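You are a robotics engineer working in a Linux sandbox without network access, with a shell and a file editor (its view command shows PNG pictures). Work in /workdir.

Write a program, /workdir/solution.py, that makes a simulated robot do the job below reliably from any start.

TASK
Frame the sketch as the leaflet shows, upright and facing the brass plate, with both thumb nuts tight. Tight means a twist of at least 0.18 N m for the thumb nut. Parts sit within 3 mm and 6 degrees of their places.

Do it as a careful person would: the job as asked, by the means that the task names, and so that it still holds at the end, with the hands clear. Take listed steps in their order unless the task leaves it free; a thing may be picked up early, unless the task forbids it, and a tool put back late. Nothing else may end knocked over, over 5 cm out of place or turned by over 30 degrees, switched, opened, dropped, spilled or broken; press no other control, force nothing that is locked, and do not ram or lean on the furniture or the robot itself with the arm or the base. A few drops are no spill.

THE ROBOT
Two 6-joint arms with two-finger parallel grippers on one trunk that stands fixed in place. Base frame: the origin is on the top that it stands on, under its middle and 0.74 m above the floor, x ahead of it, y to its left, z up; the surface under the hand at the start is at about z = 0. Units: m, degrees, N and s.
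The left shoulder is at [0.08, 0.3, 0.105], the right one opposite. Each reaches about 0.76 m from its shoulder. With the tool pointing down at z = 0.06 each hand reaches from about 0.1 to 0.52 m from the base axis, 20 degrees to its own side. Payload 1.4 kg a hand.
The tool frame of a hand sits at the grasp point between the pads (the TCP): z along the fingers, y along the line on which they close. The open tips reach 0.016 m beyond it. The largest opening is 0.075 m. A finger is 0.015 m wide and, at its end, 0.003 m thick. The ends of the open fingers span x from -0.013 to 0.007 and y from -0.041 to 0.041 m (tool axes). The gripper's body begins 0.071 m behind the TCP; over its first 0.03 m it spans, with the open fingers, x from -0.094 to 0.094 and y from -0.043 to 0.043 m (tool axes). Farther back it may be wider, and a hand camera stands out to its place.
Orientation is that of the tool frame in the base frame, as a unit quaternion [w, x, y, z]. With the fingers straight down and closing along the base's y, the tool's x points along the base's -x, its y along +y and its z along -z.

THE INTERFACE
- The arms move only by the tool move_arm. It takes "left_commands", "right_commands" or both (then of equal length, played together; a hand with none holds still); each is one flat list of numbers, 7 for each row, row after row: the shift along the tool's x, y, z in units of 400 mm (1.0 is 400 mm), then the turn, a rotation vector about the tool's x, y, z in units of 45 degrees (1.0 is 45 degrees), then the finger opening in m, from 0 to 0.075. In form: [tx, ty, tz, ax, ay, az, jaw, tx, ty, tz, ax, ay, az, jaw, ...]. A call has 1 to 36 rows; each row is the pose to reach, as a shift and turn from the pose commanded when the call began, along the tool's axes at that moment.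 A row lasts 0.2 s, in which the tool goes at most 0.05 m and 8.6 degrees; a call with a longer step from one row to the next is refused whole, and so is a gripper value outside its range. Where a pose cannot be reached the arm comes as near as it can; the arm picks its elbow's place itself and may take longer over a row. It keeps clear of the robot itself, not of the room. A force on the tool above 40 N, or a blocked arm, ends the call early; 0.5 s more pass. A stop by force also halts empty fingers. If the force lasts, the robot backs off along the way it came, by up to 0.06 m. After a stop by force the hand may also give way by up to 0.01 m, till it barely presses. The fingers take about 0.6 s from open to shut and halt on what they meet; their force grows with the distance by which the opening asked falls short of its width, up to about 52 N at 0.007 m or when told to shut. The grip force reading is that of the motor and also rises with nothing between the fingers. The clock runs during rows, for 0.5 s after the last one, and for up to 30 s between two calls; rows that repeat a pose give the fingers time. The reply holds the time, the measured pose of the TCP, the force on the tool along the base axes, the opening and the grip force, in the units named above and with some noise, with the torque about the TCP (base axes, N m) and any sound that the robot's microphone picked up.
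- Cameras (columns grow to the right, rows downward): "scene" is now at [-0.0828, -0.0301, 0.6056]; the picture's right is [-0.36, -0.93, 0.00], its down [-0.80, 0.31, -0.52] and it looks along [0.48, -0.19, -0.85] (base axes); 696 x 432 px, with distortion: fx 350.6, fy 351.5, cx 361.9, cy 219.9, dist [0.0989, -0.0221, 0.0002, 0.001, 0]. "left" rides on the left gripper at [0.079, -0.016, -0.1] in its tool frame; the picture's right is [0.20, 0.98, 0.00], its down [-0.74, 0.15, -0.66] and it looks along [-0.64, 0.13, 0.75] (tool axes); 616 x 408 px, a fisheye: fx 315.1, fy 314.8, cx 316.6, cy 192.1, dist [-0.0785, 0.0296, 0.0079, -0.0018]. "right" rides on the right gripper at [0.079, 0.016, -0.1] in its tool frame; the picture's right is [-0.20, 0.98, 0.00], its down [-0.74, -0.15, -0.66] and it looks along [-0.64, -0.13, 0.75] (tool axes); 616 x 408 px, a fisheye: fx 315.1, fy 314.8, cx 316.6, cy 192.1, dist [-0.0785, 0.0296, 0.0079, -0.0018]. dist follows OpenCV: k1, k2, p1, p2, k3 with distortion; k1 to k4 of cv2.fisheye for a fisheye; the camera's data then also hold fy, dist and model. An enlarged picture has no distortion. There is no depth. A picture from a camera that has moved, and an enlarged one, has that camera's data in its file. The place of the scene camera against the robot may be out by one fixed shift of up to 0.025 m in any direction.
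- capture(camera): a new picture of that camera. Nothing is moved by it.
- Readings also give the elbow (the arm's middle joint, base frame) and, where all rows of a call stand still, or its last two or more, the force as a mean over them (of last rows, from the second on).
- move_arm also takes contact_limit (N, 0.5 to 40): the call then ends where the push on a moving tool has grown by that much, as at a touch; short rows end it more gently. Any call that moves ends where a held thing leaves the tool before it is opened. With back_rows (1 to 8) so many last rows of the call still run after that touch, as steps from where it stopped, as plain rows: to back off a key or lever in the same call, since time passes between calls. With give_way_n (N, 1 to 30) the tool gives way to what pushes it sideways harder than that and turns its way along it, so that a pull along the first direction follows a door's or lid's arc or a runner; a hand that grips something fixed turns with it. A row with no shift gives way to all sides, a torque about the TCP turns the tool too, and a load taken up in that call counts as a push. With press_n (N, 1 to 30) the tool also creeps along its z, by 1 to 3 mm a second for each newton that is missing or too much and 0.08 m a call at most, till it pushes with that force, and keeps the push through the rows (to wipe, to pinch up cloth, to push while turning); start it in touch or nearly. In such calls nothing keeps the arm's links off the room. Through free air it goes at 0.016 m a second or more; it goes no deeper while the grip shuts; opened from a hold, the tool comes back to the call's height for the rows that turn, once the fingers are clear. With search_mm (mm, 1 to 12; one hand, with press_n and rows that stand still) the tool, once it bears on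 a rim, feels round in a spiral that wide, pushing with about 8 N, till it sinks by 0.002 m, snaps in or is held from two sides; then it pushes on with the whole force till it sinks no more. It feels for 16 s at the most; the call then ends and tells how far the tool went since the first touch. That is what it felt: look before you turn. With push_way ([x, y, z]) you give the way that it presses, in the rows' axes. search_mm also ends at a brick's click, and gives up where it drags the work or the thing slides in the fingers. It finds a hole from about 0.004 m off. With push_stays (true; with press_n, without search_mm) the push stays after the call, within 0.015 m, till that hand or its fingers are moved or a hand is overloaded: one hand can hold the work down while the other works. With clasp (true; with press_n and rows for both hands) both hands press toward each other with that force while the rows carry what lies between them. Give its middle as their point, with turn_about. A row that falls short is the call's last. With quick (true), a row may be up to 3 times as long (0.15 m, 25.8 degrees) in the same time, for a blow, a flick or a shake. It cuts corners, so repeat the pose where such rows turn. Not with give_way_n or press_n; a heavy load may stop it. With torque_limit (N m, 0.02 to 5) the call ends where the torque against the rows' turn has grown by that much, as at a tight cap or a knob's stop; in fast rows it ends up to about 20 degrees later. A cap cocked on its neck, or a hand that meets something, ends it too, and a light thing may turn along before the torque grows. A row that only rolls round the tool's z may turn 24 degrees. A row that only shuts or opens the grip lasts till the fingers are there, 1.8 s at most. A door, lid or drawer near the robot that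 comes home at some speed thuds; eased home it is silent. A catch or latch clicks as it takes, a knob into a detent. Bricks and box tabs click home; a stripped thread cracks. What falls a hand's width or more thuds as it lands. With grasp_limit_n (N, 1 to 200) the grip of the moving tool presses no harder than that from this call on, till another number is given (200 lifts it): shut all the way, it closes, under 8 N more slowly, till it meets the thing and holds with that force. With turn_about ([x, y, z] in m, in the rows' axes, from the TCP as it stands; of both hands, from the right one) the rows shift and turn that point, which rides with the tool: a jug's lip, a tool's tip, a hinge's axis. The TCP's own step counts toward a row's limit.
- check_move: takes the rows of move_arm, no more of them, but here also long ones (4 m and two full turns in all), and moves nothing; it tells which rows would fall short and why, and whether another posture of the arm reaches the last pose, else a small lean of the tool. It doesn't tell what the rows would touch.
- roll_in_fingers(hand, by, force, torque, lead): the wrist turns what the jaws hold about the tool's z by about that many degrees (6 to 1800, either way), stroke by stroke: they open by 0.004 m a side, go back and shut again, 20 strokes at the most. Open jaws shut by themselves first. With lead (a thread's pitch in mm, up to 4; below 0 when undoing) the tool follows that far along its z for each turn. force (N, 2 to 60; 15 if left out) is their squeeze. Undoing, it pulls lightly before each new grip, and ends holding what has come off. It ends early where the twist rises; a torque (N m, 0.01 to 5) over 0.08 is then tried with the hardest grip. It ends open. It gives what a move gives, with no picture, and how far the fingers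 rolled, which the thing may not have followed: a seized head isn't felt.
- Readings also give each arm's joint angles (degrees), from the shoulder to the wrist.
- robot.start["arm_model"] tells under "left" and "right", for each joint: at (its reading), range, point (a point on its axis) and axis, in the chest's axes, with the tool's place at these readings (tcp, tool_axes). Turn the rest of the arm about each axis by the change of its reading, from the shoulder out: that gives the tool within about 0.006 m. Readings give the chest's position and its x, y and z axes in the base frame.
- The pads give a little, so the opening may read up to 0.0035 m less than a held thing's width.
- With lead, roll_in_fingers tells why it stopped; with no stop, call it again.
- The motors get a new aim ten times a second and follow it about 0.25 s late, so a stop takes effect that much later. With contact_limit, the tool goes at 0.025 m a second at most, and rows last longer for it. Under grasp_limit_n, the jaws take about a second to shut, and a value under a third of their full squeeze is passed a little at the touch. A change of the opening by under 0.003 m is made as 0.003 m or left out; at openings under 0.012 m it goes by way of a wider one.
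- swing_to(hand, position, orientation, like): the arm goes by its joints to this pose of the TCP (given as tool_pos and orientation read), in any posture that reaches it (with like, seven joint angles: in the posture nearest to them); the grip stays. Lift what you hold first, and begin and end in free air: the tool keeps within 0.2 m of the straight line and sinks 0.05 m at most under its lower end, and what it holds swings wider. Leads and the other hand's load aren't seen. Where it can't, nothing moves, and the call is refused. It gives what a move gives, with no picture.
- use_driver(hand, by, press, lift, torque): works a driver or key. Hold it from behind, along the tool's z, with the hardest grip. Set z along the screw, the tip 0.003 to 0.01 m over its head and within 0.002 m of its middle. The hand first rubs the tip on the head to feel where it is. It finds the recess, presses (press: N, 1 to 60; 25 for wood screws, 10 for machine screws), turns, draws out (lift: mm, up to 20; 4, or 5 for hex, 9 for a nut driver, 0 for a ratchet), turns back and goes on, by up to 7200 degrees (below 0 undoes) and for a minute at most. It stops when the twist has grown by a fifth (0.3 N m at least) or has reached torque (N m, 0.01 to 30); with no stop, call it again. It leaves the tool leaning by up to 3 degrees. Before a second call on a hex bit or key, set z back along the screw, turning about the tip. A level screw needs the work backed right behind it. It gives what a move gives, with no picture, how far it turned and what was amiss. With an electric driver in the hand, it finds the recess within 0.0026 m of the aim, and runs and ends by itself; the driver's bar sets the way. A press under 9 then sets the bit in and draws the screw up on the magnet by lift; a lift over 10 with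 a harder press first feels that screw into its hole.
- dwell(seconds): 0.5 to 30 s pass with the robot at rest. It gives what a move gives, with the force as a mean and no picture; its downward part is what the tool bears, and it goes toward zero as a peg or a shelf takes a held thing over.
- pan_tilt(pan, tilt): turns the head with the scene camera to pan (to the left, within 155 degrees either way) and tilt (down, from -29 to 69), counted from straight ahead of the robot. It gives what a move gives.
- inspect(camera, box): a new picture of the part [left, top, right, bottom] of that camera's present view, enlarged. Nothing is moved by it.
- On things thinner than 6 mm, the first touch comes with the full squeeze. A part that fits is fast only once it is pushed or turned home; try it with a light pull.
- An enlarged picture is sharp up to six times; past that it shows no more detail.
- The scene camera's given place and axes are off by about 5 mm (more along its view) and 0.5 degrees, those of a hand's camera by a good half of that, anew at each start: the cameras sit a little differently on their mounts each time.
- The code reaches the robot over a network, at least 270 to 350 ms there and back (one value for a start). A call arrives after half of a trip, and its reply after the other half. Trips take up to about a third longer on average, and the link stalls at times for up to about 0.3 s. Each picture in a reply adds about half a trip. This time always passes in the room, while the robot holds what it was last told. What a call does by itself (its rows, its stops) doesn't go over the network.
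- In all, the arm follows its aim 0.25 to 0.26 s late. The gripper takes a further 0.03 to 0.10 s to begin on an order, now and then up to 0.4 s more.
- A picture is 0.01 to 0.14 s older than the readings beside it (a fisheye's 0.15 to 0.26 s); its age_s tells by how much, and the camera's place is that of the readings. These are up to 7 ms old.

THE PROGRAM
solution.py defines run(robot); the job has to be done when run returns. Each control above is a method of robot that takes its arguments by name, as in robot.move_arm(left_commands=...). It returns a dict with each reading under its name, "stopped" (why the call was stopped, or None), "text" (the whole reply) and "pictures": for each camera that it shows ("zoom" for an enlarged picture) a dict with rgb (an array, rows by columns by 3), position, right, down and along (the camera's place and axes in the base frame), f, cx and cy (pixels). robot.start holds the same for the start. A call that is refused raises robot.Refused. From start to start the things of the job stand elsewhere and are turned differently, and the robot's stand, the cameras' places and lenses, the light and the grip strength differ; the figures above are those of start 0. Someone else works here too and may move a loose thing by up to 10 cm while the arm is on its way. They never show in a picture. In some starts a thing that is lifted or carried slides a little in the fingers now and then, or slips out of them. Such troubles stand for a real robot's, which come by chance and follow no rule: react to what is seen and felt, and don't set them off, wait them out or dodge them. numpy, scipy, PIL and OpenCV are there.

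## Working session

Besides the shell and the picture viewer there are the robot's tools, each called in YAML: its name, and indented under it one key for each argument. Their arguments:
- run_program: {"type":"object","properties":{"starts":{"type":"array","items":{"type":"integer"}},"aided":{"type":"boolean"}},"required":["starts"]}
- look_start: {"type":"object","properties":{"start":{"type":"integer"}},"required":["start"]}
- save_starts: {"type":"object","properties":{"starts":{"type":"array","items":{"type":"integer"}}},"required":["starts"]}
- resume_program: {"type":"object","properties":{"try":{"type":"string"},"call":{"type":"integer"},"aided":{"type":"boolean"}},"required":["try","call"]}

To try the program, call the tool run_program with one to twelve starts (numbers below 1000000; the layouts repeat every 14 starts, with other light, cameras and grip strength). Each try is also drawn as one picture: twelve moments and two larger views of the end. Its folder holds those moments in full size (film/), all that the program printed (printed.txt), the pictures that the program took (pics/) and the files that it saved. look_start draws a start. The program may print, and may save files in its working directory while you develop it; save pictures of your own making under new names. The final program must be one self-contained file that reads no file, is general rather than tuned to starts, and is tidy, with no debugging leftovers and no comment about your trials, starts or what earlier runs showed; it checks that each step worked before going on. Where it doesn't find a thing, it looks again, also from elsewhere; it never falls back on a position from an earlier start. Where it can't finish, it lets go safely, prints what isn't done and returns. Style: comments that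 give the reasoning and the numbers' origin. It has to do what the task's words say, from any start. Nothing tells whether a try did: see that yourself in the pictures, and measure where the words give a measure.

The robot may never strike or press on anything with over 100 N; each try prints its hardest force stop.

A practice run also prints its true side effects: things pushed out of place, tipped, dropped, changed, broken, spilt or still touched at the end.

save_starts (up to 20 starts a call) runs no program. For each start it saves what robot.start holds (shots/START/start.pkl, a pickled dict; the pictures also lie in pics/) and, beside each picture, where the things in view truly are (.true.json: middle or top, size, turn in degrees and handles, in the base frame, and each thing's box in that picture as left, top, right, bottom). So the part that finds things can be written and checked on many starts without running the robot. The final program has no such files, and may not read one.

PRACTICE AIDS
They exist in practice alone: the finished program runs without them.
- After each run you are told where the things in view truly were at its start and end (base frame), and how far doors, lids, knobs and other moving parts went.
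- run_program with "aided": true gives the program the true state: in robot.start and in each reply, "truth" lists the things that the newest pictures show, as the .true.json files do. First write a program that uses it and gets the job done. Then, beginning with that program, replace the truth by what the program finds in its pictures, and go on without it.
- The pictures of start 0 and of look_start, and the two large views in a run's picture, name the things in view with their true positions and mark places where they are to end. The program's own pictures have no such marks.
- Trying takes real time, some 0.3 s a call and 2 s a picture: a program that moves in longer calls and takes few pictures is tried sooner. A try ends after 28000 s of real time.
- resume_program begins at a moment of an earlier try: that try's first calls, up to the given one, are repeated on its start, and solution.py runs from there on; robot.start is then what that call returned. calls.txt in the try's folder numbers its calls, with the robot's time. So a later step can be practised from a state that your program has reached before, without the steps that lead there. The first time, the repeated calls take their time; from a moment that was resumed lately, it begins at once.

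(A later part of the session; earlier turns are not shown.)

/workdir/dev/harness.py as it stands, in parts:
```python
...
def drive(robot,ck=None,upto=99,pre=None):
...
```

```bash
cd /workdir; cat src/70_plans.py
```

```text
# ---------------------------------------------------------------- where the arm can go

def on_the_table(points):
    """The part of the top on which things may be put down."""
    return (points[..., 0] > 0.0) & (points[..., 1] > -0.56)


class Room:
    """What the arm has to keep clear of. places maps parts to their poses, real or imagined."""

    def __init__(self, scene, places):
        self.scene, self.arm, self.places, self.foot = scene, scene.arm, places, scene.arm.foot
        self.boxes = [(inv(M), (lo + hi) / 2, (hi - lo) / 2) for part, M in places.items() for lo, hi in part.shape.hull]
        idle = np.c_[scene.idle_arm.balls(scene.idle_arm.q, OPEN)]
        self.balls = np.vstack([idle[idle[:, 3] > 12 * MM] + (0, 0, 0, 10 * MM), POLE, PLATE + np.r_[self.foot, 0]])

    @classmethod
    def now(cls, scene, without=()):
        return cls(scene, {part: part.pose for part in scene.parts() if part not in (scene.arm.load, *without)})

    def changed(self, places, without=()):
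        return Room(self.scene, {part: M for part, M in {**self.places, **places}.items() if part not in without})

    def gaps(self, centres, radii):
        """The distance from each ball to the nearest thing, the table aside."""
        x, y, z = np.moveaxis(centres, -1, 0)
        # The leaflet leans back just beyond the farthest part; other work lies to the left of the parts.
        far, left = self.scene.bounds
        gap = np.minimum(np.maximum(far + 0.35 * z - x, z - 0.28), np.maximum(left - y, z - 0.11))
        gap = np.minimum(gap, np.maximum(norm(centres[..., :2] - self.foot[:2]) - 0.058, z - 0.16))
        flat = centres.reshape(-1, 3)
        gap = np.minimum(gap.ravel(), (cdist(flat, self.balls[:, :3]) - self.balls[:, 3]).min(1))
        low = flat[:, 2] < 0.25
        flat, nearest = flat[low], gap[low]
        for M, middle, half in self.boxes:
            nearest = np.minimum(nearest, norm(np.maximum(abs(apply(M, flat) - middle) - half, 0)))
        gap[low] = nearest
        return gap.reshape(x.shape) - radii

    def clearance(self, q, width, load=None, held=None, table=0.0):
        """The least gap at each posture. held is the load's pose in the tool; table is added to gaps above it."""
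        centres, radii = self.arm.balls(q, width)
        centres, radii = centres[..., :-5, :], radii[:-5]   # the last five make up the shoulder
        if load is not None:
            skin = apply(self.arm.tool.frames(q)[..., 6, :, :] @ held, load.shape.skin)
            centres, radii = np.concatenate([centres, skin], -2), np.r_[radii, np.full(skin.shape[-2], 1 * MM)]
        return np.minimum(self.gaps(centres, radii), centres[..., 2] - radii + table).min(-1)

    def route(self, start, goal, width, load=None, held=None):
        """Joint angles to stop at on a clear way to the goal, or None. A heavy load stays low and level."""
        rng, heavy = np.random.default_rng(0), load is not None and load.mass > 0.2
        ends = self.clearance(np.array([start, goal]), width, load, held)

        def via(fraction, wildness):
            q = start + fraction * (goal - start)
            change = rng.normal(size=6) * wildness * np.array([25, 20, 20, 0, 0 if heavy else 15, 40]) * DEG
            change[1:3] -= rng.uniform(0, 1, 2) ** (1 + 2 * heavy) * np.array([30, 12]) * DEG
            change[3] = -change[1] - change[2]
            return np.clip(q + change, Q_LOW + 3 * DEG, Q_HIGH - 3 * DEG)

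        def cost(way):
            stops = np.array([start, *way])
            height = forward(self.arm.hand, stops)[:, 2, 3].max()
            return norm(np.diff(stops, axis=0) * (1, 1.5, 1.5, 0.5, 0.5, 0.4)).sum() + 25 * heavy * height

        def clear(way, margin):
            stops = [start, *way]
            path = np.vstack([np.linspace(a, b, int(abs(b - a).max() / (2.5 * DEG)) + 2) for a, b in zip(stops, way)])
            run = np.r_[0, np.cumsum(norm(np.diff(forward(self.arm.hand, path)[:, :3, 3], axis=0)))]
            # Near its ends the way may be as tight as they are.
            need = np.minimum(margin, np.minimum(ends[0] + 0.2 * run, ends[1] + 0.2 * (run[-1] - run)) - 2 * MM)
            return all((self.clearance(path[part], width, load, held) > need[part]).all()
                       for part in (slice(2, None, 5), slice(None)))

        if clear([goal], 0.02):
            return [goal]
        for margin, wildness in ((0.02, 0.25), (0.02, 1.0), (0.012, 0.6)):
            ways = [[via(rng.uniform(), wildness), goal] for _ in range(60)]
            ways += [[via(rng.uniform(-0.1, 0.3), wildness / 2), via(rng.uniform(0.7, 1.1), wildness / 2), goal]
                     for _ in range(140)]
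            for way in sorted(ways, key=cost):
                if clear(way, margin):
                    return way
        return None


# ---------------------------------------------------------------- grips

class Grip:
    """The tool's pose on a part. With turn 0 the fingers close along the part's y and lean toward its +x."""

    def __init__(self, x, z, turn, lean, width, cost, back=0):
        self.pose = shift(x * MM, 0, z * MM) @ spin(2, turn * DEG) @ spin(1, -lean * DEG) @ DOWN @ shift(z=-back * MM)
        self.width, self.cost = width * MM, cost
        self.opening = max(width + 20, 32) * MM   # on the way to the part


# The wrist can't point the fingers straight down above about 0.18 m, so tall lifts need a leaning grip.
SIDE_GRIPS = [Grip(0, 82, turn, lean, 24 if turn % 180 else 36, abs(abs(lean) - 28) / 20 + 0.3 * (turn % 180 > 0) + back / 8, back)
              for turn in (0, 90, 180, 270) for lean in range(-56, 64, 7) for back in (0, 8)]
# Straight across its middle, a lying side can be taken anywhere, but not stood up.
SIDE_GRIPS += [Grip(0, 51, turn, lean, 24 if turn % 180 else 36, 12, back=8) for turn in (0, 90, 180, 270) for lean in (-90, 90)]
# On low parts the fingertips, 16 mm beyond the TCP, stay 3 mm above the table.
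RAIL_GRIPS = [Grip(x, 3 + 16 * np.cos(lean * DEG) + 6 * abs(np.sin(lean * DEG)), turn, lean, 36, abs(lean - 10) / 20 + abs(x) / 25)
              for turn in (0, 180) for x in (-40, -20, 0, 20, 40) for lean in range(-20, 41, 10)]
# Leaning by 15 degrees puts the wrist right above the nut, so that the arm hardly moves while it turns it.
NUT_GRIPS = [Grip(0, 3 + 16 * np.cos(lean * DEG) + 6 * abs(np.sin(lean * DEG)), 0, lean, 26, abs(lean - 15) / 6)
             for lean in (15, 25, 0, -15, -30, -45)]
# The base is too wide for the jaws. Pinched along its length, a rod bears its weight without swinging.
BASE_GRIPS = [Grip(x, 100, turn, lean, 6, abs(lean) / 10)
              for x in (-79, 79) for turn in (90, 270) for lean in (-15, 0, 15, 30)]


def sheet_grips(*heights):
    """Sheets are taken near the top edge, so that the fingers needn't go far in between them."""
    return [Grip(-way * x, z, 90 - way * 90, lean, 2.9, abs(lean - 28) / 15 + x / 40 + (96 - z) / 14)
            for z in heights for way in (1, -1) for x in (0, 20, 40) for lean in range(14, 57, 7)]


def grip_costs(room, part, poses, rise, roughly=False):
    """For each of the part's poses and each grip, how awkward it is to hold it there and rise above;
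    infinite if it can't be done. Roughly, only the arm's reach counts."""
    grips = part.grips
    hands = np.asarray(poses)[..., None, :, :] @ np.array([grip.pose for grip in grips])
    q = room.arm.tool.readings_for(np.stack([hands, shift(z=rise) @ hands]))
    spare = range_left(q).min(0) / DEG
    # A wrist turned far sideways nears its singular posture.
    costs = np.where(spare > 2.5, np.maximum(9 - spare, 0) / 2 + abs(q[..., 4]).max(0) ** 2, np.inf)
    fine = np.isfinite(costs)
    if fine.any() and not roughly:
        openings = np.broadcast_to([grip.opening for grip in grips], fine.shape)[fine]
        gap = room.changed({}, without=[part]).clearance(q[:, fine], openings, table=6 * MM).min(0) / MM
        costs[fine] += np.where(gap > 4, np.maximum(12 - gap, 0) / 3, np.inf)
    return costs + [grip.cost / 2 for grip in grips]


def pick_costs(room, part, poses, roughly=False):
    """Likewise for taking it up: one row for each of its twins."""
    return grip_costs(room, part, np.asarray(poses)[..., None, :, :] @ np.array(part.shape.twins), part.lift, roughly)


@dataclass
class Carry:
    cost: float
    twin: np.ndarray   # which of the part's look-alike poses the grip refers to
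    grip: Grip
    goal: np.ndarray


def best_carry(part, picks, places, goals):
    """Joins pick_costs with the grip_costs at the goals."""
    costs = picks[:, None] + places
    twin, goal, grip = np.unravel_index(costs.argmin(), costs.shape)
    return Carry(costs.min(), part.shape.twins[twin], part.grips[grip], goals[goal])


def free_spots(room, part, rest):
    """Poses on the table with room about them, and how much each is to be avoided."""
    radius, azimuth, yaw = np.mgrid[0.2:0.42:0.035, -80:90:8, 0:360 / part.shape.turn_symmetry:30].reshape(3, -1)
    spots = spin(2, azimuth * DEG) @ shift(1) @ spin(2, yaw * DEG)
    spots[:, :2, 3] = spots[:, :2, 3] * radius[:, None] + room.foot[:2]
    skin = apply(rest, part.shape.skin)
    outline = apply(spots, skin[skin[:, 2] < 2 * MM]) + 0.01 * EZ
    gap = room.changed({}, without=[part]).gaps(outline, 0).min(1)
    fine = (gap > 0.025) & on_the_table(outline).all(1)
    spots, costs = spots[fine] @ rest, (np.maximum(0.07 - gap, 0) * 40 + abs(radius - 0.29) * 8)[fine]
    costs += 3 * norm(spots[:, :2, 3] - part.pose[:2, 3])
    return spots[np.argsort(costs)[:360]], np.sort(costs)[:360]


def plan_stopover(room, part, picks, places=None, later=None):
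    """A carry to a spot on the table from which the goal is in easy reach, or else to any good spot.
    places are the grip_costs at the goal; later is the other arm's room, if that is to take the part from there."""
    def total(spots, roughly):
        there = grip_costs(room, part, spots, part.lift, roughly)
        again = pick_costs(later or room, part, spots, roughly or later is not None).min(-2)
        onward = again.min(-1) if places is None else np.minimum((again + places.min(0)).min(-1), again.min(-1) + 20)
        return (picks.min(0) + there).min(-1) + np.minimum(onward, 30), there

    # A side that lies is stood up if that can be done.
    for rest in [np.eye(4)] + [part.rest(part.pose)] * int(abs(part.pose[2, 2]) < 0.3):
        spots, costs = free_spots(room, part, rest)
        for batch in np.array_split(np.argsort(costs + total(spots, True)[0]), len(spots) // 12 + 1)[:8]:
            totals, there = total(spots[batch], False)
            if np.isfinite(totals).any():
                best = (totals + costs[batch]).argmin()
                carry = best_carry(part, picks, there[best, None], spots[batch[best], None])
                carry.cost = totals[best] + costs[batch[best]]
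                return carry
    return None


# ---------------------------------------------------------------- where to build the frame
# The parts' seats in the base's axes, and from how far above they are lowered.

SIDE_SEATS = {end: shift(end * (ROD_X - HOLE_X), 0, POCKET_FLOOR) @ spin(2, (1 - end) * np.pi / 2) for end in (1, -1)}
SHEET_SEATS = [shift(0, groove * GROOVE_PITCH, BASE_TOP) for groove in (1, 0, -1)]
RAIL_SEAT = shift(z=SIDE_TOP)
NUT_SEATS = {end: shift(end * ROD_X, 0, SIDE_TOP + 14 * MM) for end in (1, -1)}
SIDE_RISE, SHEET_RISE, RAIL_RISE, NUT_RISE = (ROD_TOP - POCKET_FLOOR + 5 * MM, SIDE_TOP - BASE_TOP + 14 * MM,
                                              ROD_TOP - SIDE_TOP + 5 * MM, ROD_TOP - SIDE_TOP - 9 * MM)


TURNS = spin(2, np.arange(0, 360, 15) * DEG)


def building_costs(scene, room, sites, roughly):
    """How awkward all steps would be with the base at these sites (at one site, unless roughly)."""
    costs = 0
    for end, seat in SIDE_SEATS.items():
        costs += grip_costs(room, scene.sides[0], sites @ seat, SIDE_RISE, roughly).min(-1)
    if not roughly:
        room = room.changed({side: sites @ seat for side, seat in zip(scene.sides, SIDE_SEATS.values())})
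    for sheet, seat in zip(scene.sheets, SHEET_SEATS):
        costs += (pick_costs(room, sheet, sheet.stance, roughly).min(0) + grip_costs(room, sheet, sites @ seat, SHEET_RISE, roughly)).min(-1)
        room = room.changed({}, without=[sheet])
    costs += grip_costs(room, scene.rail, sites @ RAIL_SEAT, RAIL_RISE, roughly).min(-1)
    for seat in NUT_SEATS.values():
        costs += grip_costs(room, scene.nuts[0], (sites @ seat)[..., None, :, :] @ TURNS[::2], NUT_RISE, roughly).min((-1, -2))
        # The fingers need a good part of a turn for each stroke.
        reach = range_left(room.arm.tool.readings_for((sites @ shift(z=6 * MM) @ seat)[..., None, :, :] @ TURNS @ NUT_GRIPS[0].pose))
        costs += 24 / np.maximum((reach > 2 * DEG).sum(-1) - 1, 0.1)
    # The head's camera sees the frame best to the left of the arm.
    azimuth = heading(sites[..., :2, 3] - room.foot[:2]) / DEG
    return costs + np.maximum(40 - azimuth, 0) / 6


def in_the_way(room, sites, margin=0.025):
    """For each part, at which sites it would be too near the base."""
    near = {}
    for part, M in room.places.items():
        skin = apply(inv(sites) @ M, part.shape.skin[::3])
        near[part] = norm(np.maximum(abs(skin[..., :2]) - (0.105, 0.04), 0)).min(-1) < margin
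    return near


def plan_site(scene):
    """The site for the base, and the parts that have to make way for it."""
    base, room = scene.base, Room.now(scene, without=[scene.base])
    radius, azimuth, turn = np.mgrid[0.23:0.36:0.015, -60:85:6, 120:241:12].reshape(3, -1)
    sites = spin(2, azimuth * DEG) @ shift(1) @ spin(2, turn * DEG)
    sites[:, :2, 3] = sites[:, :2, 3] * radius[:, None] + room.foot[:2]
    outline = apply(sites, base.shape.skin[base.shape.skin[:, 2] == 0]) + 0.01 * EZ
    fixed = Room(scene, {scene.rack: scene.rack.pose})
    sites = sites[(fixed.gaps(outline, 0).min(1) > 0.022) & on_the_table(outline).all(1)]
    sites = np.concatenate([base.pose[None], sites])
    movable = [scene.rail, *scene.sides, *scene.nuts]
    blocked = np.array([in_the_way(room, sites)[part] for part in movable]).T
    blocked[0] = False
    effort = 3 * blocked.sum(1) + 5 * norm(sites[:, :2, 3] - base.pose[:2, 3]) + 2 * (np.arange(len(sites)) > 0)
    # Only sites near the least effort can win, which saves working out the others.
    picks = pick_costs(room, base, base.pose)[0]
    effort += np.minimum((picks + grip_costs(room, base, sites, base.lift, True)).min(-1), 6) * (np.arange(len(sites)) > 0)
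    rough = np.full(len(sites), np.inf)
    for batch in np.array_split(np.argsort(effort), len(sites) // 100 + 1):
        if effort[batch[0]] + 4 < rough.min():
            rough[batch] = effort[batch] + building_costs(scene, room, sites[batch], True)
    best, now = (np.inf, None, []), {part: min(pick_costs(Room.now(scene), part, part.pose).min(), 12) for part in movable}
    for i in np.argsort(rough)[:60]:
        if rough[i] < best[0]:
            moved = list(itertools.compress(movable, blocked[i]))
            there = room.changed({base: sites[i]}, without=moved)
            cost = effort[i] + building_costs(scene, there, sites[i], False)
            for part in movable if cost < best[0] else ():
                cost += now[part] if part in moved else min(pick_costs(there, part, part.pose).min(), 12)
            if cost < best[0]:
                log("site", round(rough[i], 1), round(cost, 1), round(effort[i], 1), fmt(sites[i]), len(moved))
                best = (cost, sites[i], moved)
    return best[1:]
```

```bash
cd /workdir; cat src/80_handling.py
```

```text
# ---------------------------------------------------------------- finding and handling the parts

class Unfinished(Exception):
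    """The job can't go on."""


HOVER = 4 * MM   # the rocking stays within this


class Handler(Scene):
    # The hand's camera looks straight down from 0.37 m, with the hand well above everything.
    LOOKOUT = np.array([0, -20, 100, 86, -20, 100]) * DEG
    TURNS = np.array([-90, -55, -20, 15, 50])

    def go(self, goal):
        """To these readings by a clear way."""
        arm = self.arm
        held = arm.load and arm.load.seen_from(arm.tool)
        way = Room.now(self).route(arm.q, goal, arm.jaw if arm.load is None else arm.width, arm.load, held)
        if way is None:
            raise Trouble("no clear way for the arm")
        arm.glide(*way, pace=1.0 if arm.load is None else 0.7)

    def survey(self, turns):
        """Looks the table over with both cameras and finds the parts that aren't known."""
        arm, pictures = self.arm, []
        arm.jaw = 4 * MM   # shut fingers hide the least
        for turn in sorted(turns, reverse=bool(arm.q[0] > 0)):
            goal = self.LOOKOUT + turn * DEG * np.eye(6)[0]
            if pictures:
                arm.glide(goal)
            else:
                self.go(goal)
            if turn in (min(turns), max(turns)):
                pictures.append(self.overview(self.head))
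                self.find([self.base, self.rail], pictures, [self.head], 1)
            pictures.append(self.overview(arm.camera))
        # Each part that is found takes its colour out of the search for the others.
        self.find(self.loose, pictures, [self.head], 1)
        self.find(self.loose, pictures, [self.head, arm.camera], 4)

    def set_bounds(self):
        corners = np.vstack([part.corners() for part in self.parts()])
        self.bounds = np.array([corners[:, 0].max() + 0.015, max(0.13, corners[:, 1].max() + 0.06)])

    def take_stock(self):
        """Someone may have moved a thing. Whatever isn't in its place is searched for."""
        for part in self.loose:
            if part.parent is self.table:
                whole = len(Match.all_in_view(part.shape, part.seen_from(self.head)))
                if len(self.in_view(self.head, part)) > 0.4 * whole and not self.still_there(self.head, part):
                    part.parent = None
        if self.base.found + self.rack.found == 1:
            self.find([self.base, self.rack], [self.overview(self.head)], [self.head], 2)
        for turns in (self.TURNS, self.TURNS + 17):
            if self.arm.load is None and not all(part.found for part in self.loose):
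                self.survey(turns)

    def still_there(self, camera, part):
        """Looks for the part where it was, and then a little wider."""
        for wider in (False, True):
            if wider and part.parent is self.table:
                part.slide(5, 5)
            if self.look(camera, part) is not False:
                return True
        return False

    def find(self, parts, pictures, cameras, tries):
        for part in parts:
            for _, spot, rests in [] if part.found else self.candidates(part, pictures)[:tries]:
                if any((camera is self.head or self.view_from_above(part, spot @ rests[0]))
                       and self.confirm(part, spot, rests, camera) for camera in cameras):
                    if part is self.rack:
                        self.find_sheets()
                    break

    def find_sheets(self):
        """The rack's front is the long side toward the robot."""
        rack = self.rack
        if rack.found and rack.pose[:2, 1] @ rack.pose[:2, 3] < 0:
            rack.hand_to(self.table, twin=spin(2, np.pi))
        for sheet in self.sheets:
            if sheet.parent in (None, rack):
                self.expect_in_rack(sheet)

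    def slot_of(self, sheet):
        """The sketch has the back slot and the pane the front one."""
        return shift(0, (1 - self.sheets.index(sheet)) * SLOT_PITCH, SLOT_FLOOR)

    def expect_in_rack(self, sheet):
        sheet.put(self.rack, self.slot_of(sheet) @ spin(0, -3 * DEG), spread((1, 0.7, 0.2), (2.5, 0.1, 0.4)))

    def view_from_above(self, part, M):
        """Brings the hand's camera to where it sees a part at the pose M."""
        arm = self.arm
        middle = apply(M, part.shape.middle)
        # What lies straight ahead of the fingers is in the clear part of the picture.
        turn, lean, sway = np.mgrid[0:360:15, -45:31:15, -40:41:20].reshape(3, -1) * DEG
        aimed = pose(p=middle) @ spin(2, turn) @ spin(1, lean) @ spin(0, sway) @ DOWN
        views = np.concatenate([aimed @ shift(z=-distance) for distance in (0.165, 0.14, 0.115, 0.09)])
        views = views[views[:, 2, 3] > 0.135]   # above a side that hasn't been found yet
        q = arm.tool.readings_for(views)
        eyes = (views @ arm.camera.local)[:, :3, 3]
        costs = abs(norm((eyes - middle)[:, :2]) - 0.11) * 20 + norm(q - arm.q) / 3
        room = Room.now(self).changed({part: M})
        for i in sorted(np.nonzero(range_left(q) > 3 * DEG)[0], key=costs.__getitem__):
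            blocked = any(behind_boxes(apply(inv(N), [middle]), apply(inv(N), eyes[i]), other.shape.hull)[0]
                          for other, N in room.places.items() if other is not part)
            if not blocked and room.clearance(q[i], arm.jaw) > 0.025:
                self.go(q[i])
                return True
        return False

    # -- taking and moving

    def tool_for(self, M):
        """The tool's pose that gives the held part the pose M."""
        return M @ self.arm.tool.seen_from(self.arm.load)

    def readings_for(self, M):
        q = self.arm.tool.readings_for(M)
        if range_left(q) < -1 * DEG:
            raise Trouble("a pose is out of reach")
        return np.clip(q, Q_LOW, Q_HIGH)

    def make_sure(self, part, camera=None):
        if not self.still_there(camera or self.arm.camera, part):
            (self.rack if part.parent is self.rack else part).parent = None
            raise Trouble(f"the {part.name} isn't where it was")

    def take(self, part, carry, opening=None):
        """Grips the part and lifts it."""
        arm, tool, grip = self.arm, self.arm.tool, carry.grip
        part.hand_to(part.parent, carry.twin)
        arm.jaw = opening or grip.opening
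        self.go(self.readings_for(shift(z=part.lift) @ part.stance @ grip.pose))
        self.make_sure(part)
        arm.straight(part.stance @ grip.pose)
        log("down", fmt(inv(part.stance @ grip.pose) @ tool.pose))
        self.make_sure(part)
        part.hand_to(tool, part.rock)
        arm.set_jaw(0)
        log("width", arm.width, arm.reply["right_grasp_force"])
        if not -4.5 * MM < arm.width - grip.width < 3 * MM or arm.width < 1 * MM:
            raise Trouble(f"the fingers missed the {part.name}")
        arm.load, self.grip = part, grip
        self.squeeze(part, grip)
        arm.straight(shift(z=part.lift) @ tool.pose)
        self.check_hold()

    def squeeze(self, part, grip):
        """The pads centre the part and turn it flat against them."""
        slopes = (adjoint(inv(grip.pose)) / spread(0.3, 0.5)[:, None])[[1, 3, 5]]
        part.loosen(spread(2, 2.5))
        self.belief.update(part, self.arm.tool, lambda M: (slopes @ unstep(grip.pose @ M), slopes))

    def check_hold(self, *others):
        """Measures anew how the part lies in the fingers, since it may slide along the pads at any time."""
        arm, part = self.arm, self.arm.load
        for slide in (1, 3, 7):
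            part.loosen(spread((2.5 * slide, 0.1, 2.5 * slide), (0.15, 1.5 * slide, 0.15)), arm.tool.seen_from(part))
            if part is self.base:   # its rod may roll between the pads
                part.loosen(spread(0, (0, 0, 3 * slide)), shift(*self.grip.pose[:3, 3]))
            if self.look(arm.camera, part, *others) is not False:
                return
        raise Trouble(f"the {part.name} isn't in the fingers as it was")

    def watch(self, *targets):
        """Measures the held part and what it is to go into, from the hand and from the head."""
        self.check_hold(*targets)
        self.look(self.head, self.arm.load, *targets)

    def aim(self, part_pose, point, tolerance, *targets):
        """Holds the part so that a dip takes it through the pose part_pose(), with its point within the tolerance."""
        arm, part = self.arm, self.arm.load

        def goal():
            q = self.readings_for(self.tool_for(part_pose()))
            q[1] += HOVER / arm.point_slopes(apply(part_pose(), point))[2, 1]
            return q, arm.tool.frames(q)[6] @ part.seen_from(arm.tool)

        def miss():
            return apply(inv(goal()[1]) @ part.pose, point) - point

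        def aimed(slack):
            turn = unstep(inv(goal()[1]) @ part.pose)[3:]
            return (abs(miss()) < slack * np.array(tolerance)).all(), (abs(turn) < slack * np.array([0.6, 0.8, 0.3]) * DEG).all()

        for _ in range(5):
            for _ in range(4):
                if aimed(1)[1]:
                    # The wrist is left as it is, and the big joints alone bring the point to its place.
                    change = np.linalg.solve(arm.point_slopes(apply(part.pose, point))[:, :3], -part.pose[:3, :3] @ miss())
                    arm.settle(arm.q + np.r_[change, 0, 0, 0], joints=3)
                else:
                    arm.settle(goal()[0])
                log("  settled", miss() / MM, fmt(inv(goal()[1]) @ part.pose), arm.trim / DEG)
                if all(aimed(1)):
                    break
            self.watch(*targets)
            log("  watched", miss() / MM, fmt(inv(goal()[1]) @ part.pose), np.sqrt(np.diag(part.doubt(targets[0]))) / spread(1, 1))
            if all(aimed(1.4)):
                return

    def let_go(self, parent, width=None):
        """Opens the fingers and draws them straight up."""
        arm, part = self.arm, self.arm.load
        part.hand_to(parent)
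        arm.load = None
        arm.set_jaw(width or self.grip.opening)
        arm.rise(part.lift)

    def set_down(self, goal):
        """Puts the held part on the table."""
        arm, part = self.arm, self.arm.load
        self.go(self.readings_for(self.tool_for(shift(z=part.lift) @ goal)))
        self.check_hold()
        arm.straight(self.tool_for(shift(z=-2 * MM) @ goal), mm_a_row=4)
        log("on spot", fmt(inv(goal) @ part.pose))
        self.let_go(self.table)
        spot = on_table(*apply(part.pose, part.shape.middle)[:2], heading((part.pose @ inv(goal))[:3, 0]))
        part.put(self.table, spot @ part.rest(goal))
        part.slide(2, 2)
        self.make_sure(part)

    def picks(self, part, without=()):
        """After a setback, chance helps to choose another way."""
        costs = pick_costs(Room.now(self, without), part, part.stance)
        return costs + np.random.default_rng(self.setbacks).uniform(0, self.setbacks, costs.shape)

    def move(self, part, carry):
        self.take(part, carry)
        self.set_down(carry.goal)

    def put_aside(self, part, keep_free=()):
        """keep_free are pairs of a part and a pose which has to stay free for it."""
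        carry = plan_stopover(Room.now(self).changed(dict(keep_free)), part, self.picks(part))
        if carry is None:
            raise Trouble(f"the {part.name} can't be put aside")
        self.move(part, carry)

    def put_back(self):
        """Frees the hand, on the nearest spot that suits its grip."""
        part, room = self.arm.load, Room.now(self)
        for rest in itertools.chain(*part.shape.rests):
            spots, costs = free_spots(room, part, rest)
            q = self.arm.tool.readings_for(self.tool_for(np.array([spots, shift(z=part.lift) @ spots])))
            for i in [i for i in np.nonzero(range_left(q).min(0) > 2 * DEG)[0] if norm(q[1, i] - self.arm.q) < 2.5][:40]:
                if room.clearance(q[:, i], self.grip.opening, table=6 * MM).min() > 5 * MM:
                    return self.set_down(spots[i])
        raise Trouble(f"there is no place for the {part.name}")

    def make_reachable(self, part):
        """Clears away the neighbour that is in the hand's way, or has the left arm bring the part nearer."""
        others = [other for other in (self.rail, *self.sides, *self.nuts) if other.parent is self.table and other is not part]
        for other in sorted(others, key=lambda other: norm(other.pose[:3, 3] - part.pose[:3, 3]))[:2]:
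            if self.picks(part, without=[other]).min() < self.picks(part).min() and np.isfinite(self.picks(other).min()):
                return self.put_aside(other, [(Part(Belief(), "", other.shape), other.pose)])
        if part in self.sheets:
            raise Trouble(f"the {part.name} is out of reach")
        self.go(self.LOOKOUT - 55 * DEG * np.eye(6)[0])
        later = Room.now(self)
        self.change_arms()
        self.go(self.LOOKOUT - 30 * DEG * np.eye(6)[0])
        self.look(self.arm.camera, part)
        carry = plan_stopover(Room.now(self), part, self.picks(part), later=later)
        if carry is None:
            raise Trouble(f"the {part.name} is out of reach")
        self.move(part, carry)
        self.change_arms()

    def change_arms(self):
        if self.arm.hand == "left":
            self.go(self.LOOKOUT + 30 * DEG * np.eye(6)[0])
        self.arm, self.idle_arm = self.idle_arm, self.arm

    def fetch(self, part, goals, rise):
        """Takes the part so that it can be lowered onto one of the goals, which is returned.
        Where no grip suits both places, it is put down on the way and taken anew."""
        for _ in range(4):
            room = Room.now(self)
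            # The fingers are meant to come near the sheets that are in the frame.
            framed = [sheet for sheet in self.sheets if sheet.parent is self.base]
            picks, places = self.picks(part), grip_costs(room.changed({}, framed), part, goals, rise)
            carry = best_carry(part, picks, places, goals)
            stopover = plan_stopover(room, part, picks, places) if carry.cost > 5 and part not in self.sheets else None
            log("plan", carry.cost, fmt(carry.grip.pose), stopover and (stopover.cost, fmt(stopover.grip.pose), fmt(stopover.goal)))
            if np.isfinite(carry.cost) and (stopover is None or carry.cost < stopover.cost + 2):
                self.take(part, carry)
                return carry.goal
            if not np.isfinite(places).any():
                break
            if stopover is None:
                self.make_reachable(part)
            else:
                self.move(part, stopover)
        raise Trouble(f"the {part.name} can't be taken so that it fits")
```

```bash
cd /workdir; cat src/90_job.py
```

```text
# ---------------------------------------------------------------- the leaflet's steps

LEAD = 1 * MM
TIGHT = 0.27   # N m as read; a fifth of that is the wrist's own friction, which leaves well over the 0.18 asked for


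class Framer(Handler):
    def lower(self, seat, height, **options):
        self.arm.straight(self.tool_for(self.base.pose @ shift(z=height) @ seat), **options)
        log("lowered to", height / MM, fmt(inv(shift(z=height) @ seat) @ self.arm.load.seen_from(self.base)))

    def bring(self, part, seats, rise):
        """Takes the part to above one of the seats, and returns which."""
        arm, goals = self.arm, self.base.pose @ np.array(seats)
        if arm.load is part:
            best = range_left(arm.tool.readings_for(self.tool_for(shift(z=rise) @ goals))).argmax()
        else:
            best = norm((goals - self.fetch(part, goals, rise)).reshape(-1, 16)).argmin()
        self.target = seats[best]
        self.go(self.readings_for(self.tool_for(shift(z=rise + 8 * MM) @ goals[best])))
        return seats[best]

    def enter(self, level, feet, tolerance, depth, *targets, tilt=0.0):
        """Gets the held part's feet, its holes or corners, onto the rods or into the grooves.
        level() is its pose as they just arrive there. Tilted, it enters with one foot after the other."""
        arm, part = self.arm, self.arm.load
        feet = np.array(sorted(feet, key=lambda foot: norm(apply(level(), foot) - arm.foot)))
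        # Its first foot keeps 0.7 mm inward, which leaves the second one room when the tilt is gone.
        way = np.sign(feet[0, 0]) * (tilt > 0)
        tilted = pose(p=feet[0] - way * 0.7 * MM * EX) @ spin(1, way * tilt) @ pose(p=-feet[0])

        def offsets():
            return apply(inv(level()) @ part.pose, feet) - feet

        self.make_sure(self.base, self.head)
        self.watch(*targets)
        for _ in range(5):
            self.aim(lambda: level() @ tilted, feet[0], np.array(tolerance) * MM, *targets)
            log("before", offsets().ravel() / MM)
            arm.dip(apply(part.pose, feet), offsets()[:, 2] + depth)
            log("dipped", offsets().ravel() / MM, fmt(inv(level()) @ part.pose))
            self.watch(*targets)
            log("  seen", offsets().ravel() / MM, fmt(inv(level()) @ part.pose))
            if (offsets()[:, 2] < -depth / 2).all() and (norm(offsets()[:, :2]) < 3 * MM).all():
                return
            arm.straight(self.tool_for(shift(z=HOVER + 2 * MM) @ level() @ tilted))
        raise Trouble(f"the {part.name} doesn't go in")

    def over_rods(self, seat):
        return lambda: self.base.pose @ shift(z=ROD_TOP - seat[2, 3]) @ seat

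    def over_grooves(self, seat):
        """The sides have some play, so a sheet goes by their grooves rather than by the base."""
        def level():
            ends = [apply(side.seen_from(self.base), (-5 * MM, seat[1, 3] * side.local[0, 0], 102 * MM)) for side in self.sides]
            left, right = sorted(ends, key=lambda end: end[0])
            return self.base.pose @ shift(*(left + right)[:2] / 2, SIDE_TOP) @ spin(2, heading(right - left))
        return level

    def sits(self, part, seat):
        """Looks with both cameras whether the part is in its seat."""
        part.put(self.base, seat, spread((0.7, 0.7, 1.5), (0.4, 0.4, 1.5)))
        seen = [self.look(camera, part, self.base) for camera in (self.arm.camera, self.head)]
        log("seated", seen, fmt(inv(seat) @ part.seen_from(self.base)))
        off = unstep(inv(seat) @ part.seen_from(self.base))
        off[2] = max(off[2], 0)   # it can't be too deep
        return True in seen and (abs(off) < spread(2.5, 4)).all()

    def press_home(self, seat):
        """Lowers the held part until it rests. It may catch on a rim, and then gets another try."""
        part = self.arm.load
        for _ in range(4):
            self.lower(seat, -2 * MM, mm_a_row=3)
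            self.watch(self.base)
            log("pressed", fmt(inv(seat) @ part.seen_from(self.base)))
            if (inv(seat) @ part.seen_from(self.base))[2, 3] < 2.2 * MM:
                return
            self.lower(seat, 9 * MM)
        raise Trouble(f"the {part.name} doesn't go home")

    def leave(self, seat, width=None):
        """Lets the held part go. If it doesn't sit then, it is taken out again."""
        part = self.arm.load
        left_at = part.seen_from(self.base)
        self.let_go(self.base, width)
        if self.sits(part, seat) or self.view_from_above(part, self.base.pose @ seat) and self.sits(part, seat):
            return
        part.put(self.base, left_at, spread(3, 4))
        self.take(part, Carry(0, np.eye(4), self.grip, seat), width)
        raise Trouble(f"the {part.name} didn't sit right")

    def next_of(self, parts):
        """The easiest to take of those that aren't in the frame."""
        left = [part for part in parts if part.found and part.parent is not self.base]
        if not left or not self.base.found:
            raise Trouble(f"the {(self.base if left else parts[0]).name} isn't to be seen")
        return min(left, key=lambda part: self.picks(part).min())

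    def place_base(self):
        """Puts the base where the arm reaches every seat well, which it seldom does where the base is found."""
        base = self.next_of([self.base])
        site, blockers = plan_site(self)
        if site is None:
            raise Trouble("there is no good place to build the frame")
        for part in blockers:
            self.put_aside(part, [(Part(Belief(), "", base.shape), site)])
        if not np.allclose(site, base.pose, atol=2 * MM):
            self.set_down(self.fetch(base, [site], base.lift))

    def fit_side(self, end):
        seat = self.bring(self.next_of(self.sides), [SIDE_SEATS[end]], SIDE_RISE)
        self.enter(self.over_rods(seat), [HOLE_X * EX], (0.8, 0.8, 2), 8 * MM, self.base)
        for height in (0.07, 0.015):
            self.lower(seat, height)
            self.check_hold()
        self.press_home(seat)
        self.leave(seat)

    def fit_sheet(self, sheet, seat):
        self.bring(self.next_of([sheet]), [seat], SHEET_RISE)
        self.enter(self.over_grooves(seat), np.outer((-70 * MM, 70 * MM), EX), (0.8, 0.4, 2), 9 * MM,
                   *self.sides, self.base, tilt=3.5 * DEG)
        self.lower(seat, 0.06)
        self.check_hold()
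        # Only the fingers' thin ends fit between two sheets, and there is no room to open them far.
        self.lower(seat, 5 * MM)
        self.leave(seat, 7 * MM)

    def fit_rail(self):
        seat = self.bring(self.next_of([self.rail]), [RAIL_SEAT @ twin for twin in self.rail.shape.twins], RAIL_RISE)
        self.enter(self.over_rods(seat), np.outer((-ROD_X, ROD_X), EX), (0.8, 0.7, 2), 8 * MM,
                   self.base, *self.sides, tilt=2 * DEG)
        self.press_home(seat)
        self.leave(seat)

    def start_nut(self, end):
        """The nut slides 9 mm down the rod before its thread takes."""
        nut = self.next_of(self.nuts)
        seat = self.bring(nut, [NUT_SEATS[end] @ twin for twin in nut.shape.twins], NUT_RISE)
        self.enter(self.over_rods(seat), [np.zeros(3)], (0.6, 0.6, 2), 9 * MM, self.base, self.rail)
        self.let_go(self.base)
        nut.put(self.base, shift(z=6 * MM) @ NUT_SEATS[end], spread((0.4, 0.4, 1.5), (0.5, 0.5, 0)))
        self.make_sure(nut)
        log("nut on", fmt(nut.seen_from(self.base)))

    def tighten_nut(self, end):
        """Turns the nut stroke by stroke about its rod, and feels for the twist."""
        arm, base, seat = self.arm, self.base, NUT_SEATS[end]
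        nut = next(nut for nut in self.nuts if nut.parent is base and nut.local[0, 3] * end > 0)

        def gap():
            return nut.seen_from(base)[2, 3] - seat[2, 3]

        def hands(angles, above=0.0):
            return base.pose @ shift(z=gap() + above) @ seat @ spin(2, angles) @ NUT_GRIPS[0].pose

        def turn(start, stop, above=0.0, **options):
            angles = np.linspace(start, stop, int(abs(stop - start) / (7 * DEG)) + 2)[1:]
            arm.follow(np.clip(arm.tool.readings_for(hands(angles, above)), Q_LOW, Q_HIGH), **options)

        # The longest stroke within the joints' range, clockwise from above.
        angles = heading((base.pose @ seat)[:3, 3] - arm.foot) - heading(base.pose[:3, 0]) + np.arange(85, -86, -5) * DEG
        q = arm.tool.readings_for(hands(angles))
        fine = (range_left(q) > 2 * DEG) & (Room.now(self, without=[nut, self.rail]).changed({}, [base]).clearance(q, 0.038) > 4 * MM)
        stroke = max((list(run) for ok, run in itertools.groupby(range(len(q)), fine.__getitem__) if ok), key=len, default=[])
        if len(stroke) < 8:
            raise Trouble("there is no room to turn the thumb nut")
        first, last = angles[stroke[0]], angles[stroke[-1]]
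        log("stroke", (first - last) / DEG)

        arm.jaw = 0.038
        self.go(self.readings_for(hands((first + last) / 2, 0.025)))
        self.make_sure(nut)
        arm.straight(hands((first + last) / 2))
        angle, twists = (first + last) / 2, [0.0]
        for _ in range(int(10 * 2 * np.pi / (first - last))):   # six turns bring it down
            turn(angle, first)
            base.slide(0.3, 0.2)
            nut.loosen(spread((0, 0, 0.3), 0))
            seen = self.look(arm.camera, nut, self.rail)
            log("nut", seen, fmt(nut.seen_from(base)))
            arm.set_jaw(0)
            if abs(arm.width - 0.0245) > 3 * MM:
                raise Trouble("the fingers missed the thumb nut")
            angle = first
            while angle > last + 1 * DEG and sum(twists[-2:]) < 2 * TIGHT:
                # Once it bears on the rail the twist grows by 0.01 N m a degree, so the rest goes in short steps.
                goal = max(last, angle - 10 * DEG) if twists[-1] > 0.1 else last
                try:
                    turn(angle, goal, -1 * MM, **({} if twists[-1] > 0.1 else {"torque_limit": 0.2}))
                    twists.append(arm.reply["right_torque"][2])
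                except Stopped:
                    twists.append(0.15)
                    goal = angle + wrap(heading((inv(base.pose) @ arm.tool.pose @ inv(NUT_GRIPS[0].pose))[:3, 0]) - angle + np.pi / 2) - np.pi / 2
                log("  turned", round((first - goal) / DEG), twists[-1], arm.width)
                angle = goal
            nut.local = shift(z=-LEAD * (first - angle) / (2 * np.pi)) @ nut.local
            arm.set_jaw(0.038)
            if sum(twists[-2:]) >= 2 * TIGHT:
                break
        else:
            raise Trouble("the thumb nut doesn't get tight")
        arm.rise(0.03)
        arm.settle(arm.wanted)
        base.slide(1.5, 1.5)
        self.make_sure(base, self.head)
        if not self.sits(nut, seat):
            raise Unfinished("a thumb nut is tight before it is down")

    # -- setbacks

    def back_off(self):
        """Lifts the hand clear. True if a part that has slipped out of it has dropped into its seat."""
        arm, part, seat = self.arm, self.arm.load, self.target
        if part is not None and arm.width > 1 * MM:
            frame = self.base.corners() if self.base.found and part is not self.base else part.corners() + 1
            height = ROD_TOP + 0.012 if cdist(part.corners()[:, :2], frame[:, :2]).min() < 0.08 else part.lift
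            arm.rise(max(height - part.corners()[:, 2].min(), 1 * MM))
            return False
        above_seat = part is not None and seat is not None and norm((inv(seat) @ part.seen_from(self.base))[:2, 3]) < 0.01
        arm.load = None
        arm.set_jaw(max(arm.jaw, arm.width + 5 * MM))
        arm.rise(0.06)
        if above_seat and self.sits(part, shift(z=6 * MM * (part in self.nuts)) @ seat):
            return True
        for other in self.loose + self.sheets:
            if other is part or other.parent is arm.tool:
                other.parent = None
        self.find_sheets()
        return False

    def free_hand(self, sheets_too):
        part = self.arm.load
        if part is not None and (sheets_too or part not in self.sheets):
            self.take_stock()
            self.check_hold()
            self.return_sheet() if part in self.sheets else self.put_back()
        if self.arm.hand == "left":
            self.change_arms()

    def return_sheet(self):
        sheet = self.arm.load
        slot = self.slot_of(sheet) @ spin(0, 2 * DEG)
        self.go(self.readings_for(self.tool_for(self.rack.pose @ shift(z=0.03) @ slot)))
        self.enter(lambda: self.rack.pose @ shift(z=19 * MM) @ slot, np.outer((-70 * MM, 70 * MM), EX), (0.8, 0.4, 2),
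                   12 * MM, self.rack, tilt=2 * DEG)
        self.let_go(self.rack)
        self.expect_in_rack(sheet)

    def attempt(self, step, *arguments):
        for self.setbacks in range(8):
            try:
                if self.setbacks and self.back_off():
                    return
                self.target = None
                self.free_hand(sheets_too=self.setbacks == 3)
                self.take_stock()
                return step(*arguments)
            except Trouble as trouble:
                print(f"{trouble}; trying again")
                log("TROUBLE", trouble)
        raise Unfinished("too many setbacks")

    def withdraw(self):
        """Ends with empty hands, well above everything."""
        for self.setbacks in range(3):
            try:
                if self.arm.load is not None or self.setbacks:
                    self.back_off()
                self.free_hand(sheets_too=True)
                return self.go(self.LOOKOUT)
            except Trouble as trouble:
                print(trouble)

    def look_round(self):
        self.overview(self.head)
        self.arm.glide(self.arm.q - np.array([0, 30, 0, 0, 0, 0]) * DEG)
        self.take_stock()
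        self.set_bounds()

    def steps(self):
        """In the leaflet's order. The base's end -1 is the far one, which is easier done first."""
        return [("base", self.place_base), ("first side", self.fit_side, -1), ("second side", self.fit_side, 1),
                *[(sheet.name, self.fit_sheet, sheet, seat) for sheet, seat in zip(self.sheets, SHEET_SEATS)],
                ("top rail", self.fit_rail),
                ("first thumb nut", self.start_nut, -1), ("tightening it", self.tighten_nut, -1),
                ("second thumb nut", self.start_nut, 1), ("tightening it", self.tighten_nut, 1)]
```

```bash
cd /workdir; cat > solution.py <<'E'
import sys; sys.path.insert(0,'/workdir/dev')
from harness import *
def run(robot): drive(robot)
E
ls runs | tail -12; cat dev/l dev/ll dev/v; cut -c1-260 runs/030_start0/log.txt | sed -n '/STEP first side/,$p' | head -70; cat runs/031_start0/printed.txt | head -60
```

```text
029_start12
029_start13
029_start2
029_start3
029_start6
029_start7
029_start9
030_start0
030_start1
030_start2
030_start8
031_start0
#!/bin/bash
# show log of the newest run (or given)
d=${1:-$(ls -d /workdir/runs/* | tail -1)}; cat $d/log.txt
#!/bin/bash
# newest log from the first line matching $1, without good 'see' lines
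d=$(ls -d /workdir/runs/${2:-}* | tail -1); awk -v p="${1:-.}" '$0~p{f=1} f' $d/log.txt | grep -v "see .* True\|see .* -$" | cut -c1-190
#!/usr/bin/env python
# montage of overlay files matching patterns in a run: v RUN cols size pat...
import sys,glob,cv2; sys.path.insert(0,'/workdir/dev')
from viz import sheet
r=sorted(glob.glob('/workdir/runs/'+sys.argv[1]+'*'))[-1]; cols=int(sys.argv[2]); w=int(sys.argv[3]); ims=[]
for p in sys.argv[4:]:
    for f in sorted(glob.glob(r+'/ov/'+p+'*') or glob.glob(r+'/'+p+'*.png')or glob.glob(r+'/'+p+'*.jpg')):
        im=cv2.imread(f)[:,:,::-1].copy(); cv2.putText(im,f.split('/')[-1][:-4],(4,18),0,.6,(255,255,0),2); ims.append(im)
sheet(ims[-cols*4:],'/tmp/a.png',cols,w,int(w*.8)); print(len(ims))
30 right_joint angles: [26.3, -42.9, 0.0, 134.0, 66.4, 103.1, 40.4] ; right joints allow a turn about the tool's z of: [80.0, -40.0]
31 right_joint angles: [74.1, -46.3, 0.0, 147.4, 54.4, 112.8, 31.7] ; right joints allow a turn about the tool's z of: [80.0, 0.0]
33 right_joint angles: [74.1, -46.3, 0.0, 147.4, 54.3, 112.8, 31.6] ; right hand out of reach, approached as far as the arm can: row 1 (row 1: the arm would meet the robot's body; short by 0.007 m and 1.0 degrees) ; right joints allow a turn about the tool's z of: [80.0, 0.0]
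35 right_mean force: [0.71, 0.11, 1.03] ; right_joint angles: [74.4, -46.2, 0.0, 147.5, 54.3, 113.1, 31.6] ; right joints allow a turn about the tool's z of: [80.0, 0.0]
the fingers missed the side [ 74.18 -45.57 159.07  41.12  22.75  31.23] [ 74.36 -46.22 147.46  54.3   23.15  31.59]
dict_keys(['stopped', 'text', 'right hand would fall short', 'truth', 'pictures'])
right hand would fall short: row 1 (row 1: the arm would meet the robot's body; short by 0.04 m and 0.0 degrees; another posture of the arm reaches the last pose)
```

```bash
cd /workdir; cut -c1-330 runs/030_start0/log.txt | tail -40; cut -c1-400 runs/031_start0/log.txt | tail -30; tail -12 runs/031_start0/calls.txt | cut -c1-300
```

```text
[33 67s] down [-26.8  -1.  -42.6] [0.6 0.4 0.1]
[34 68s]    see right side True n342 q0.84 s2 c0.99 [-0.5  0.4 -0.1] [-0.   0.1  0. ]
[35 69s] width 0.0 40.1
[35 69s] TROUBLE the fingers missed the side
[38 71s]    see scene base True n378 q0.85 s2 c0.92 [ 0. -0.  0.] [-0.  -0.   0.1]
[39 71s]    see scene rack True n429 q0.92 s0 c0.18 [ 0.  0. -0.] [0. 0. 0.]
[40 72s]    see scene top rail True n399 q0.95 s0 c1.00 [-0.  -0.  -0.1] [0. 0. 0.]
[41 73s]    see scene side True n179 q0.82 s1 c0.96 [-0.2 -1.6  0. ] [-0.   0.  -0.2]
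[42 74s]    see scene thumb nut True n131 q0.88 s0 c1.00 [-0.  0.  0.] [-0.   0.   0.6]
[44 75s]    see scene base True n152 q0.85 s0 c0.93 [ 0. -0.  0.] [-0. -0.  0.]
[44 75s]    see scene rack True n242 q0.83 s0 c0.12 [-0. -0.  0.] [ 0. -0. -0.]
[44 75s]    see scene top rail True n165 q0.85 s0 c1.00 [ 0.  0. -0.] [ 0. -0. -0.]
[45 76s]    see right base True n345 q0.82 s2 c0.85 [ 1.4  0.7 -0.4] [-0.   0.  -0.3]
[45 76s]    see right rack True n114 q0.85 s0 c0.35 [-0.  -0.  -0.1] [-0.  0.  0.]
[45 76s]    see right top rail True n136 q0.94 s0 c1.00 [ 0.2 -0.   0.3] [-0. -0.  0.]
[47 78s]    see right base True n391 q0.82 s1 c0.97 [ 0.9 -0.3 -0.6] [-0.2 -0.  -0.2]
[47 78s]    see right rack True n295 q0.84 s1 c0.48 [-0.  -0.  -0.5] [-0.1 -0.   0. ]
[49 79s]    see right base True n305 q0.77 s3 c0.65 [ 2.  -1.2 -1. ] [-0.2 -0.1 -0.1]
[49 79s]    see right rack True n319 q0.83 s1 c0.77 [0.2 0.3 0.6] [ 0.1 -0.  -0. ]
[51 81s]    see right base True n346 q0.78 s2 c0.30 [ 1.6 -1.1 -1.1] [-0.1 -0.2 -0. ]
[51 81s]    see right rack True n288 q0.86 s1 c0.91 [0.2 0.2 0.2] [ 0. -0. -0.]
[53 82s]    see scene base True n303 q0.87 s0 c0.93 [ 0. -0.  0.] [-0. -0. -0.]
[53 82s]    see scene rack True n244 q0.83 s0 c0.12 [-0. -0.  0.] [ 0. -0.  0.]
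[53 82s]    see scene top rail True n165 q0.85 s0 c1.00 [ 0.  0. -0.] [ 0. -0. -0.]
[54 83s]    see right base True n269 q0.84 s1 c0.75 [ 1.1 -0.8 -1.3] [-0.1 -0.2  0. ]
[54 83s]    see right rack True n232 q0.85 s0 c0.88 [ 0.   0.  -0.1] [-0. -0.  0.]
[55 86s]   confirm scene side True [ 148. -148.    0.] [ 0.  0. 36.] rests 3 e653/q0.91/s0/c0.99 e531/q0.57/s0/c1.00 e71/q0.46/s1/c0.95 e9/q0.40/s2/c0.98
[55 88s] site 13.1 23.0 6.9 [214.1 -78.5   0. ] [  -0.   -0. -102.] 1
[58 103s]    see right side True n393 q0.75 s1 c1.00 [0.3 0.7 0.1] [0.2 0.2 0. ]
[59 105s] down [-137.2 -107.9   -3.4] [  8.5 -26.1 -36.4]
[60 107s]    see right side True n415 q0.72 s1 c1.00 [ 0.1 -0.4 -0.7] [-0.1 -0.   0.1]
[61 107s] width 0.0081 51.4
[61 107s] TROUBLE the fingers missed the side
[62 108s] TROUBLE a move was refused (row 5 steps farther than a row can; nothing moved)
[63 109s] TROUBLE a move was refused (row 5 steps farther than a row can; nothing moved)
[64 110s] TROUBLE a move was refused (row 6 steps farther than a row can; nothing moved)
[65 110s] TROUBLE a move was refused (row 6 steps farther than a row can; nothing moved)
[66 111s] TROUBLE a move was refused (row 6 steps farther than a row can; nothing moved)
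[67 112s] TROUBLE a move was refused (row 4 steps farther than a row can; nothing moved)
[67 112s] UNFINISHED too many setbacks
[24 9s]    see scene base True n374 q0.78 s1 c0.67 [-0.  -0.1  0.1] [-0.  0.  0.]
[25 10s]    see scene rack True n430 q0.92 s0 c0.18 [ 0.1  0.  -0.1] [ 0. -0.  0.]
[26 10s]    see scene top rail True n399 q0.95 s0 c1.00 [-0.1 -0.  -0.1] [0. 0. 0.]
[27 11s]    see scene side True n145 q0.93 s0 c0.98 [-0.1 -0.1  0. ] [-0.  0. -0.]
[28 11s]    see scene thumb nut True n159 q0.67 s0 c1.00 [0.  0.1 0. ] [-0.  -0.   0.4]
[29 12s]    see scene thumb nut True n130 q0.90 s0 c1.00 [-0.1  0.1  0.1] [ 0.   0.  -0.1]
[29 14s] site 13.4 23.3 7.0 [215.5 -78.1   0. ] [  -0.   -0. -102.] 1
[32 26s]    see right side True n291 q0.83 s5 c1.00 [ 3.1 -2.3 -4.5] [-0.4 -0.3 -0.8]
[33 26s] down [-26.7  -1.3 -43.3] [0.5 0.6 0.2]
[34 27s]    see right side True n342 q0.84 s2 c0.99 [ 0.2 -0.1 -0.3] [-0.1 -0.  -0. ]
[35 28s] width 0.0 40.4
25 40.0 s inspect
26 40.6 s inspect
27 41.2 s inspect
28 41.8 s inspect
29 42.6 s inspect
30 58.8 s move_arm
31 63.0 s move_arm
32 63.3 s inspect
33 64.9 s move_arm
34 65.3 s inspect
35 67.7 s move_arm
36 68.1 s check_move
```

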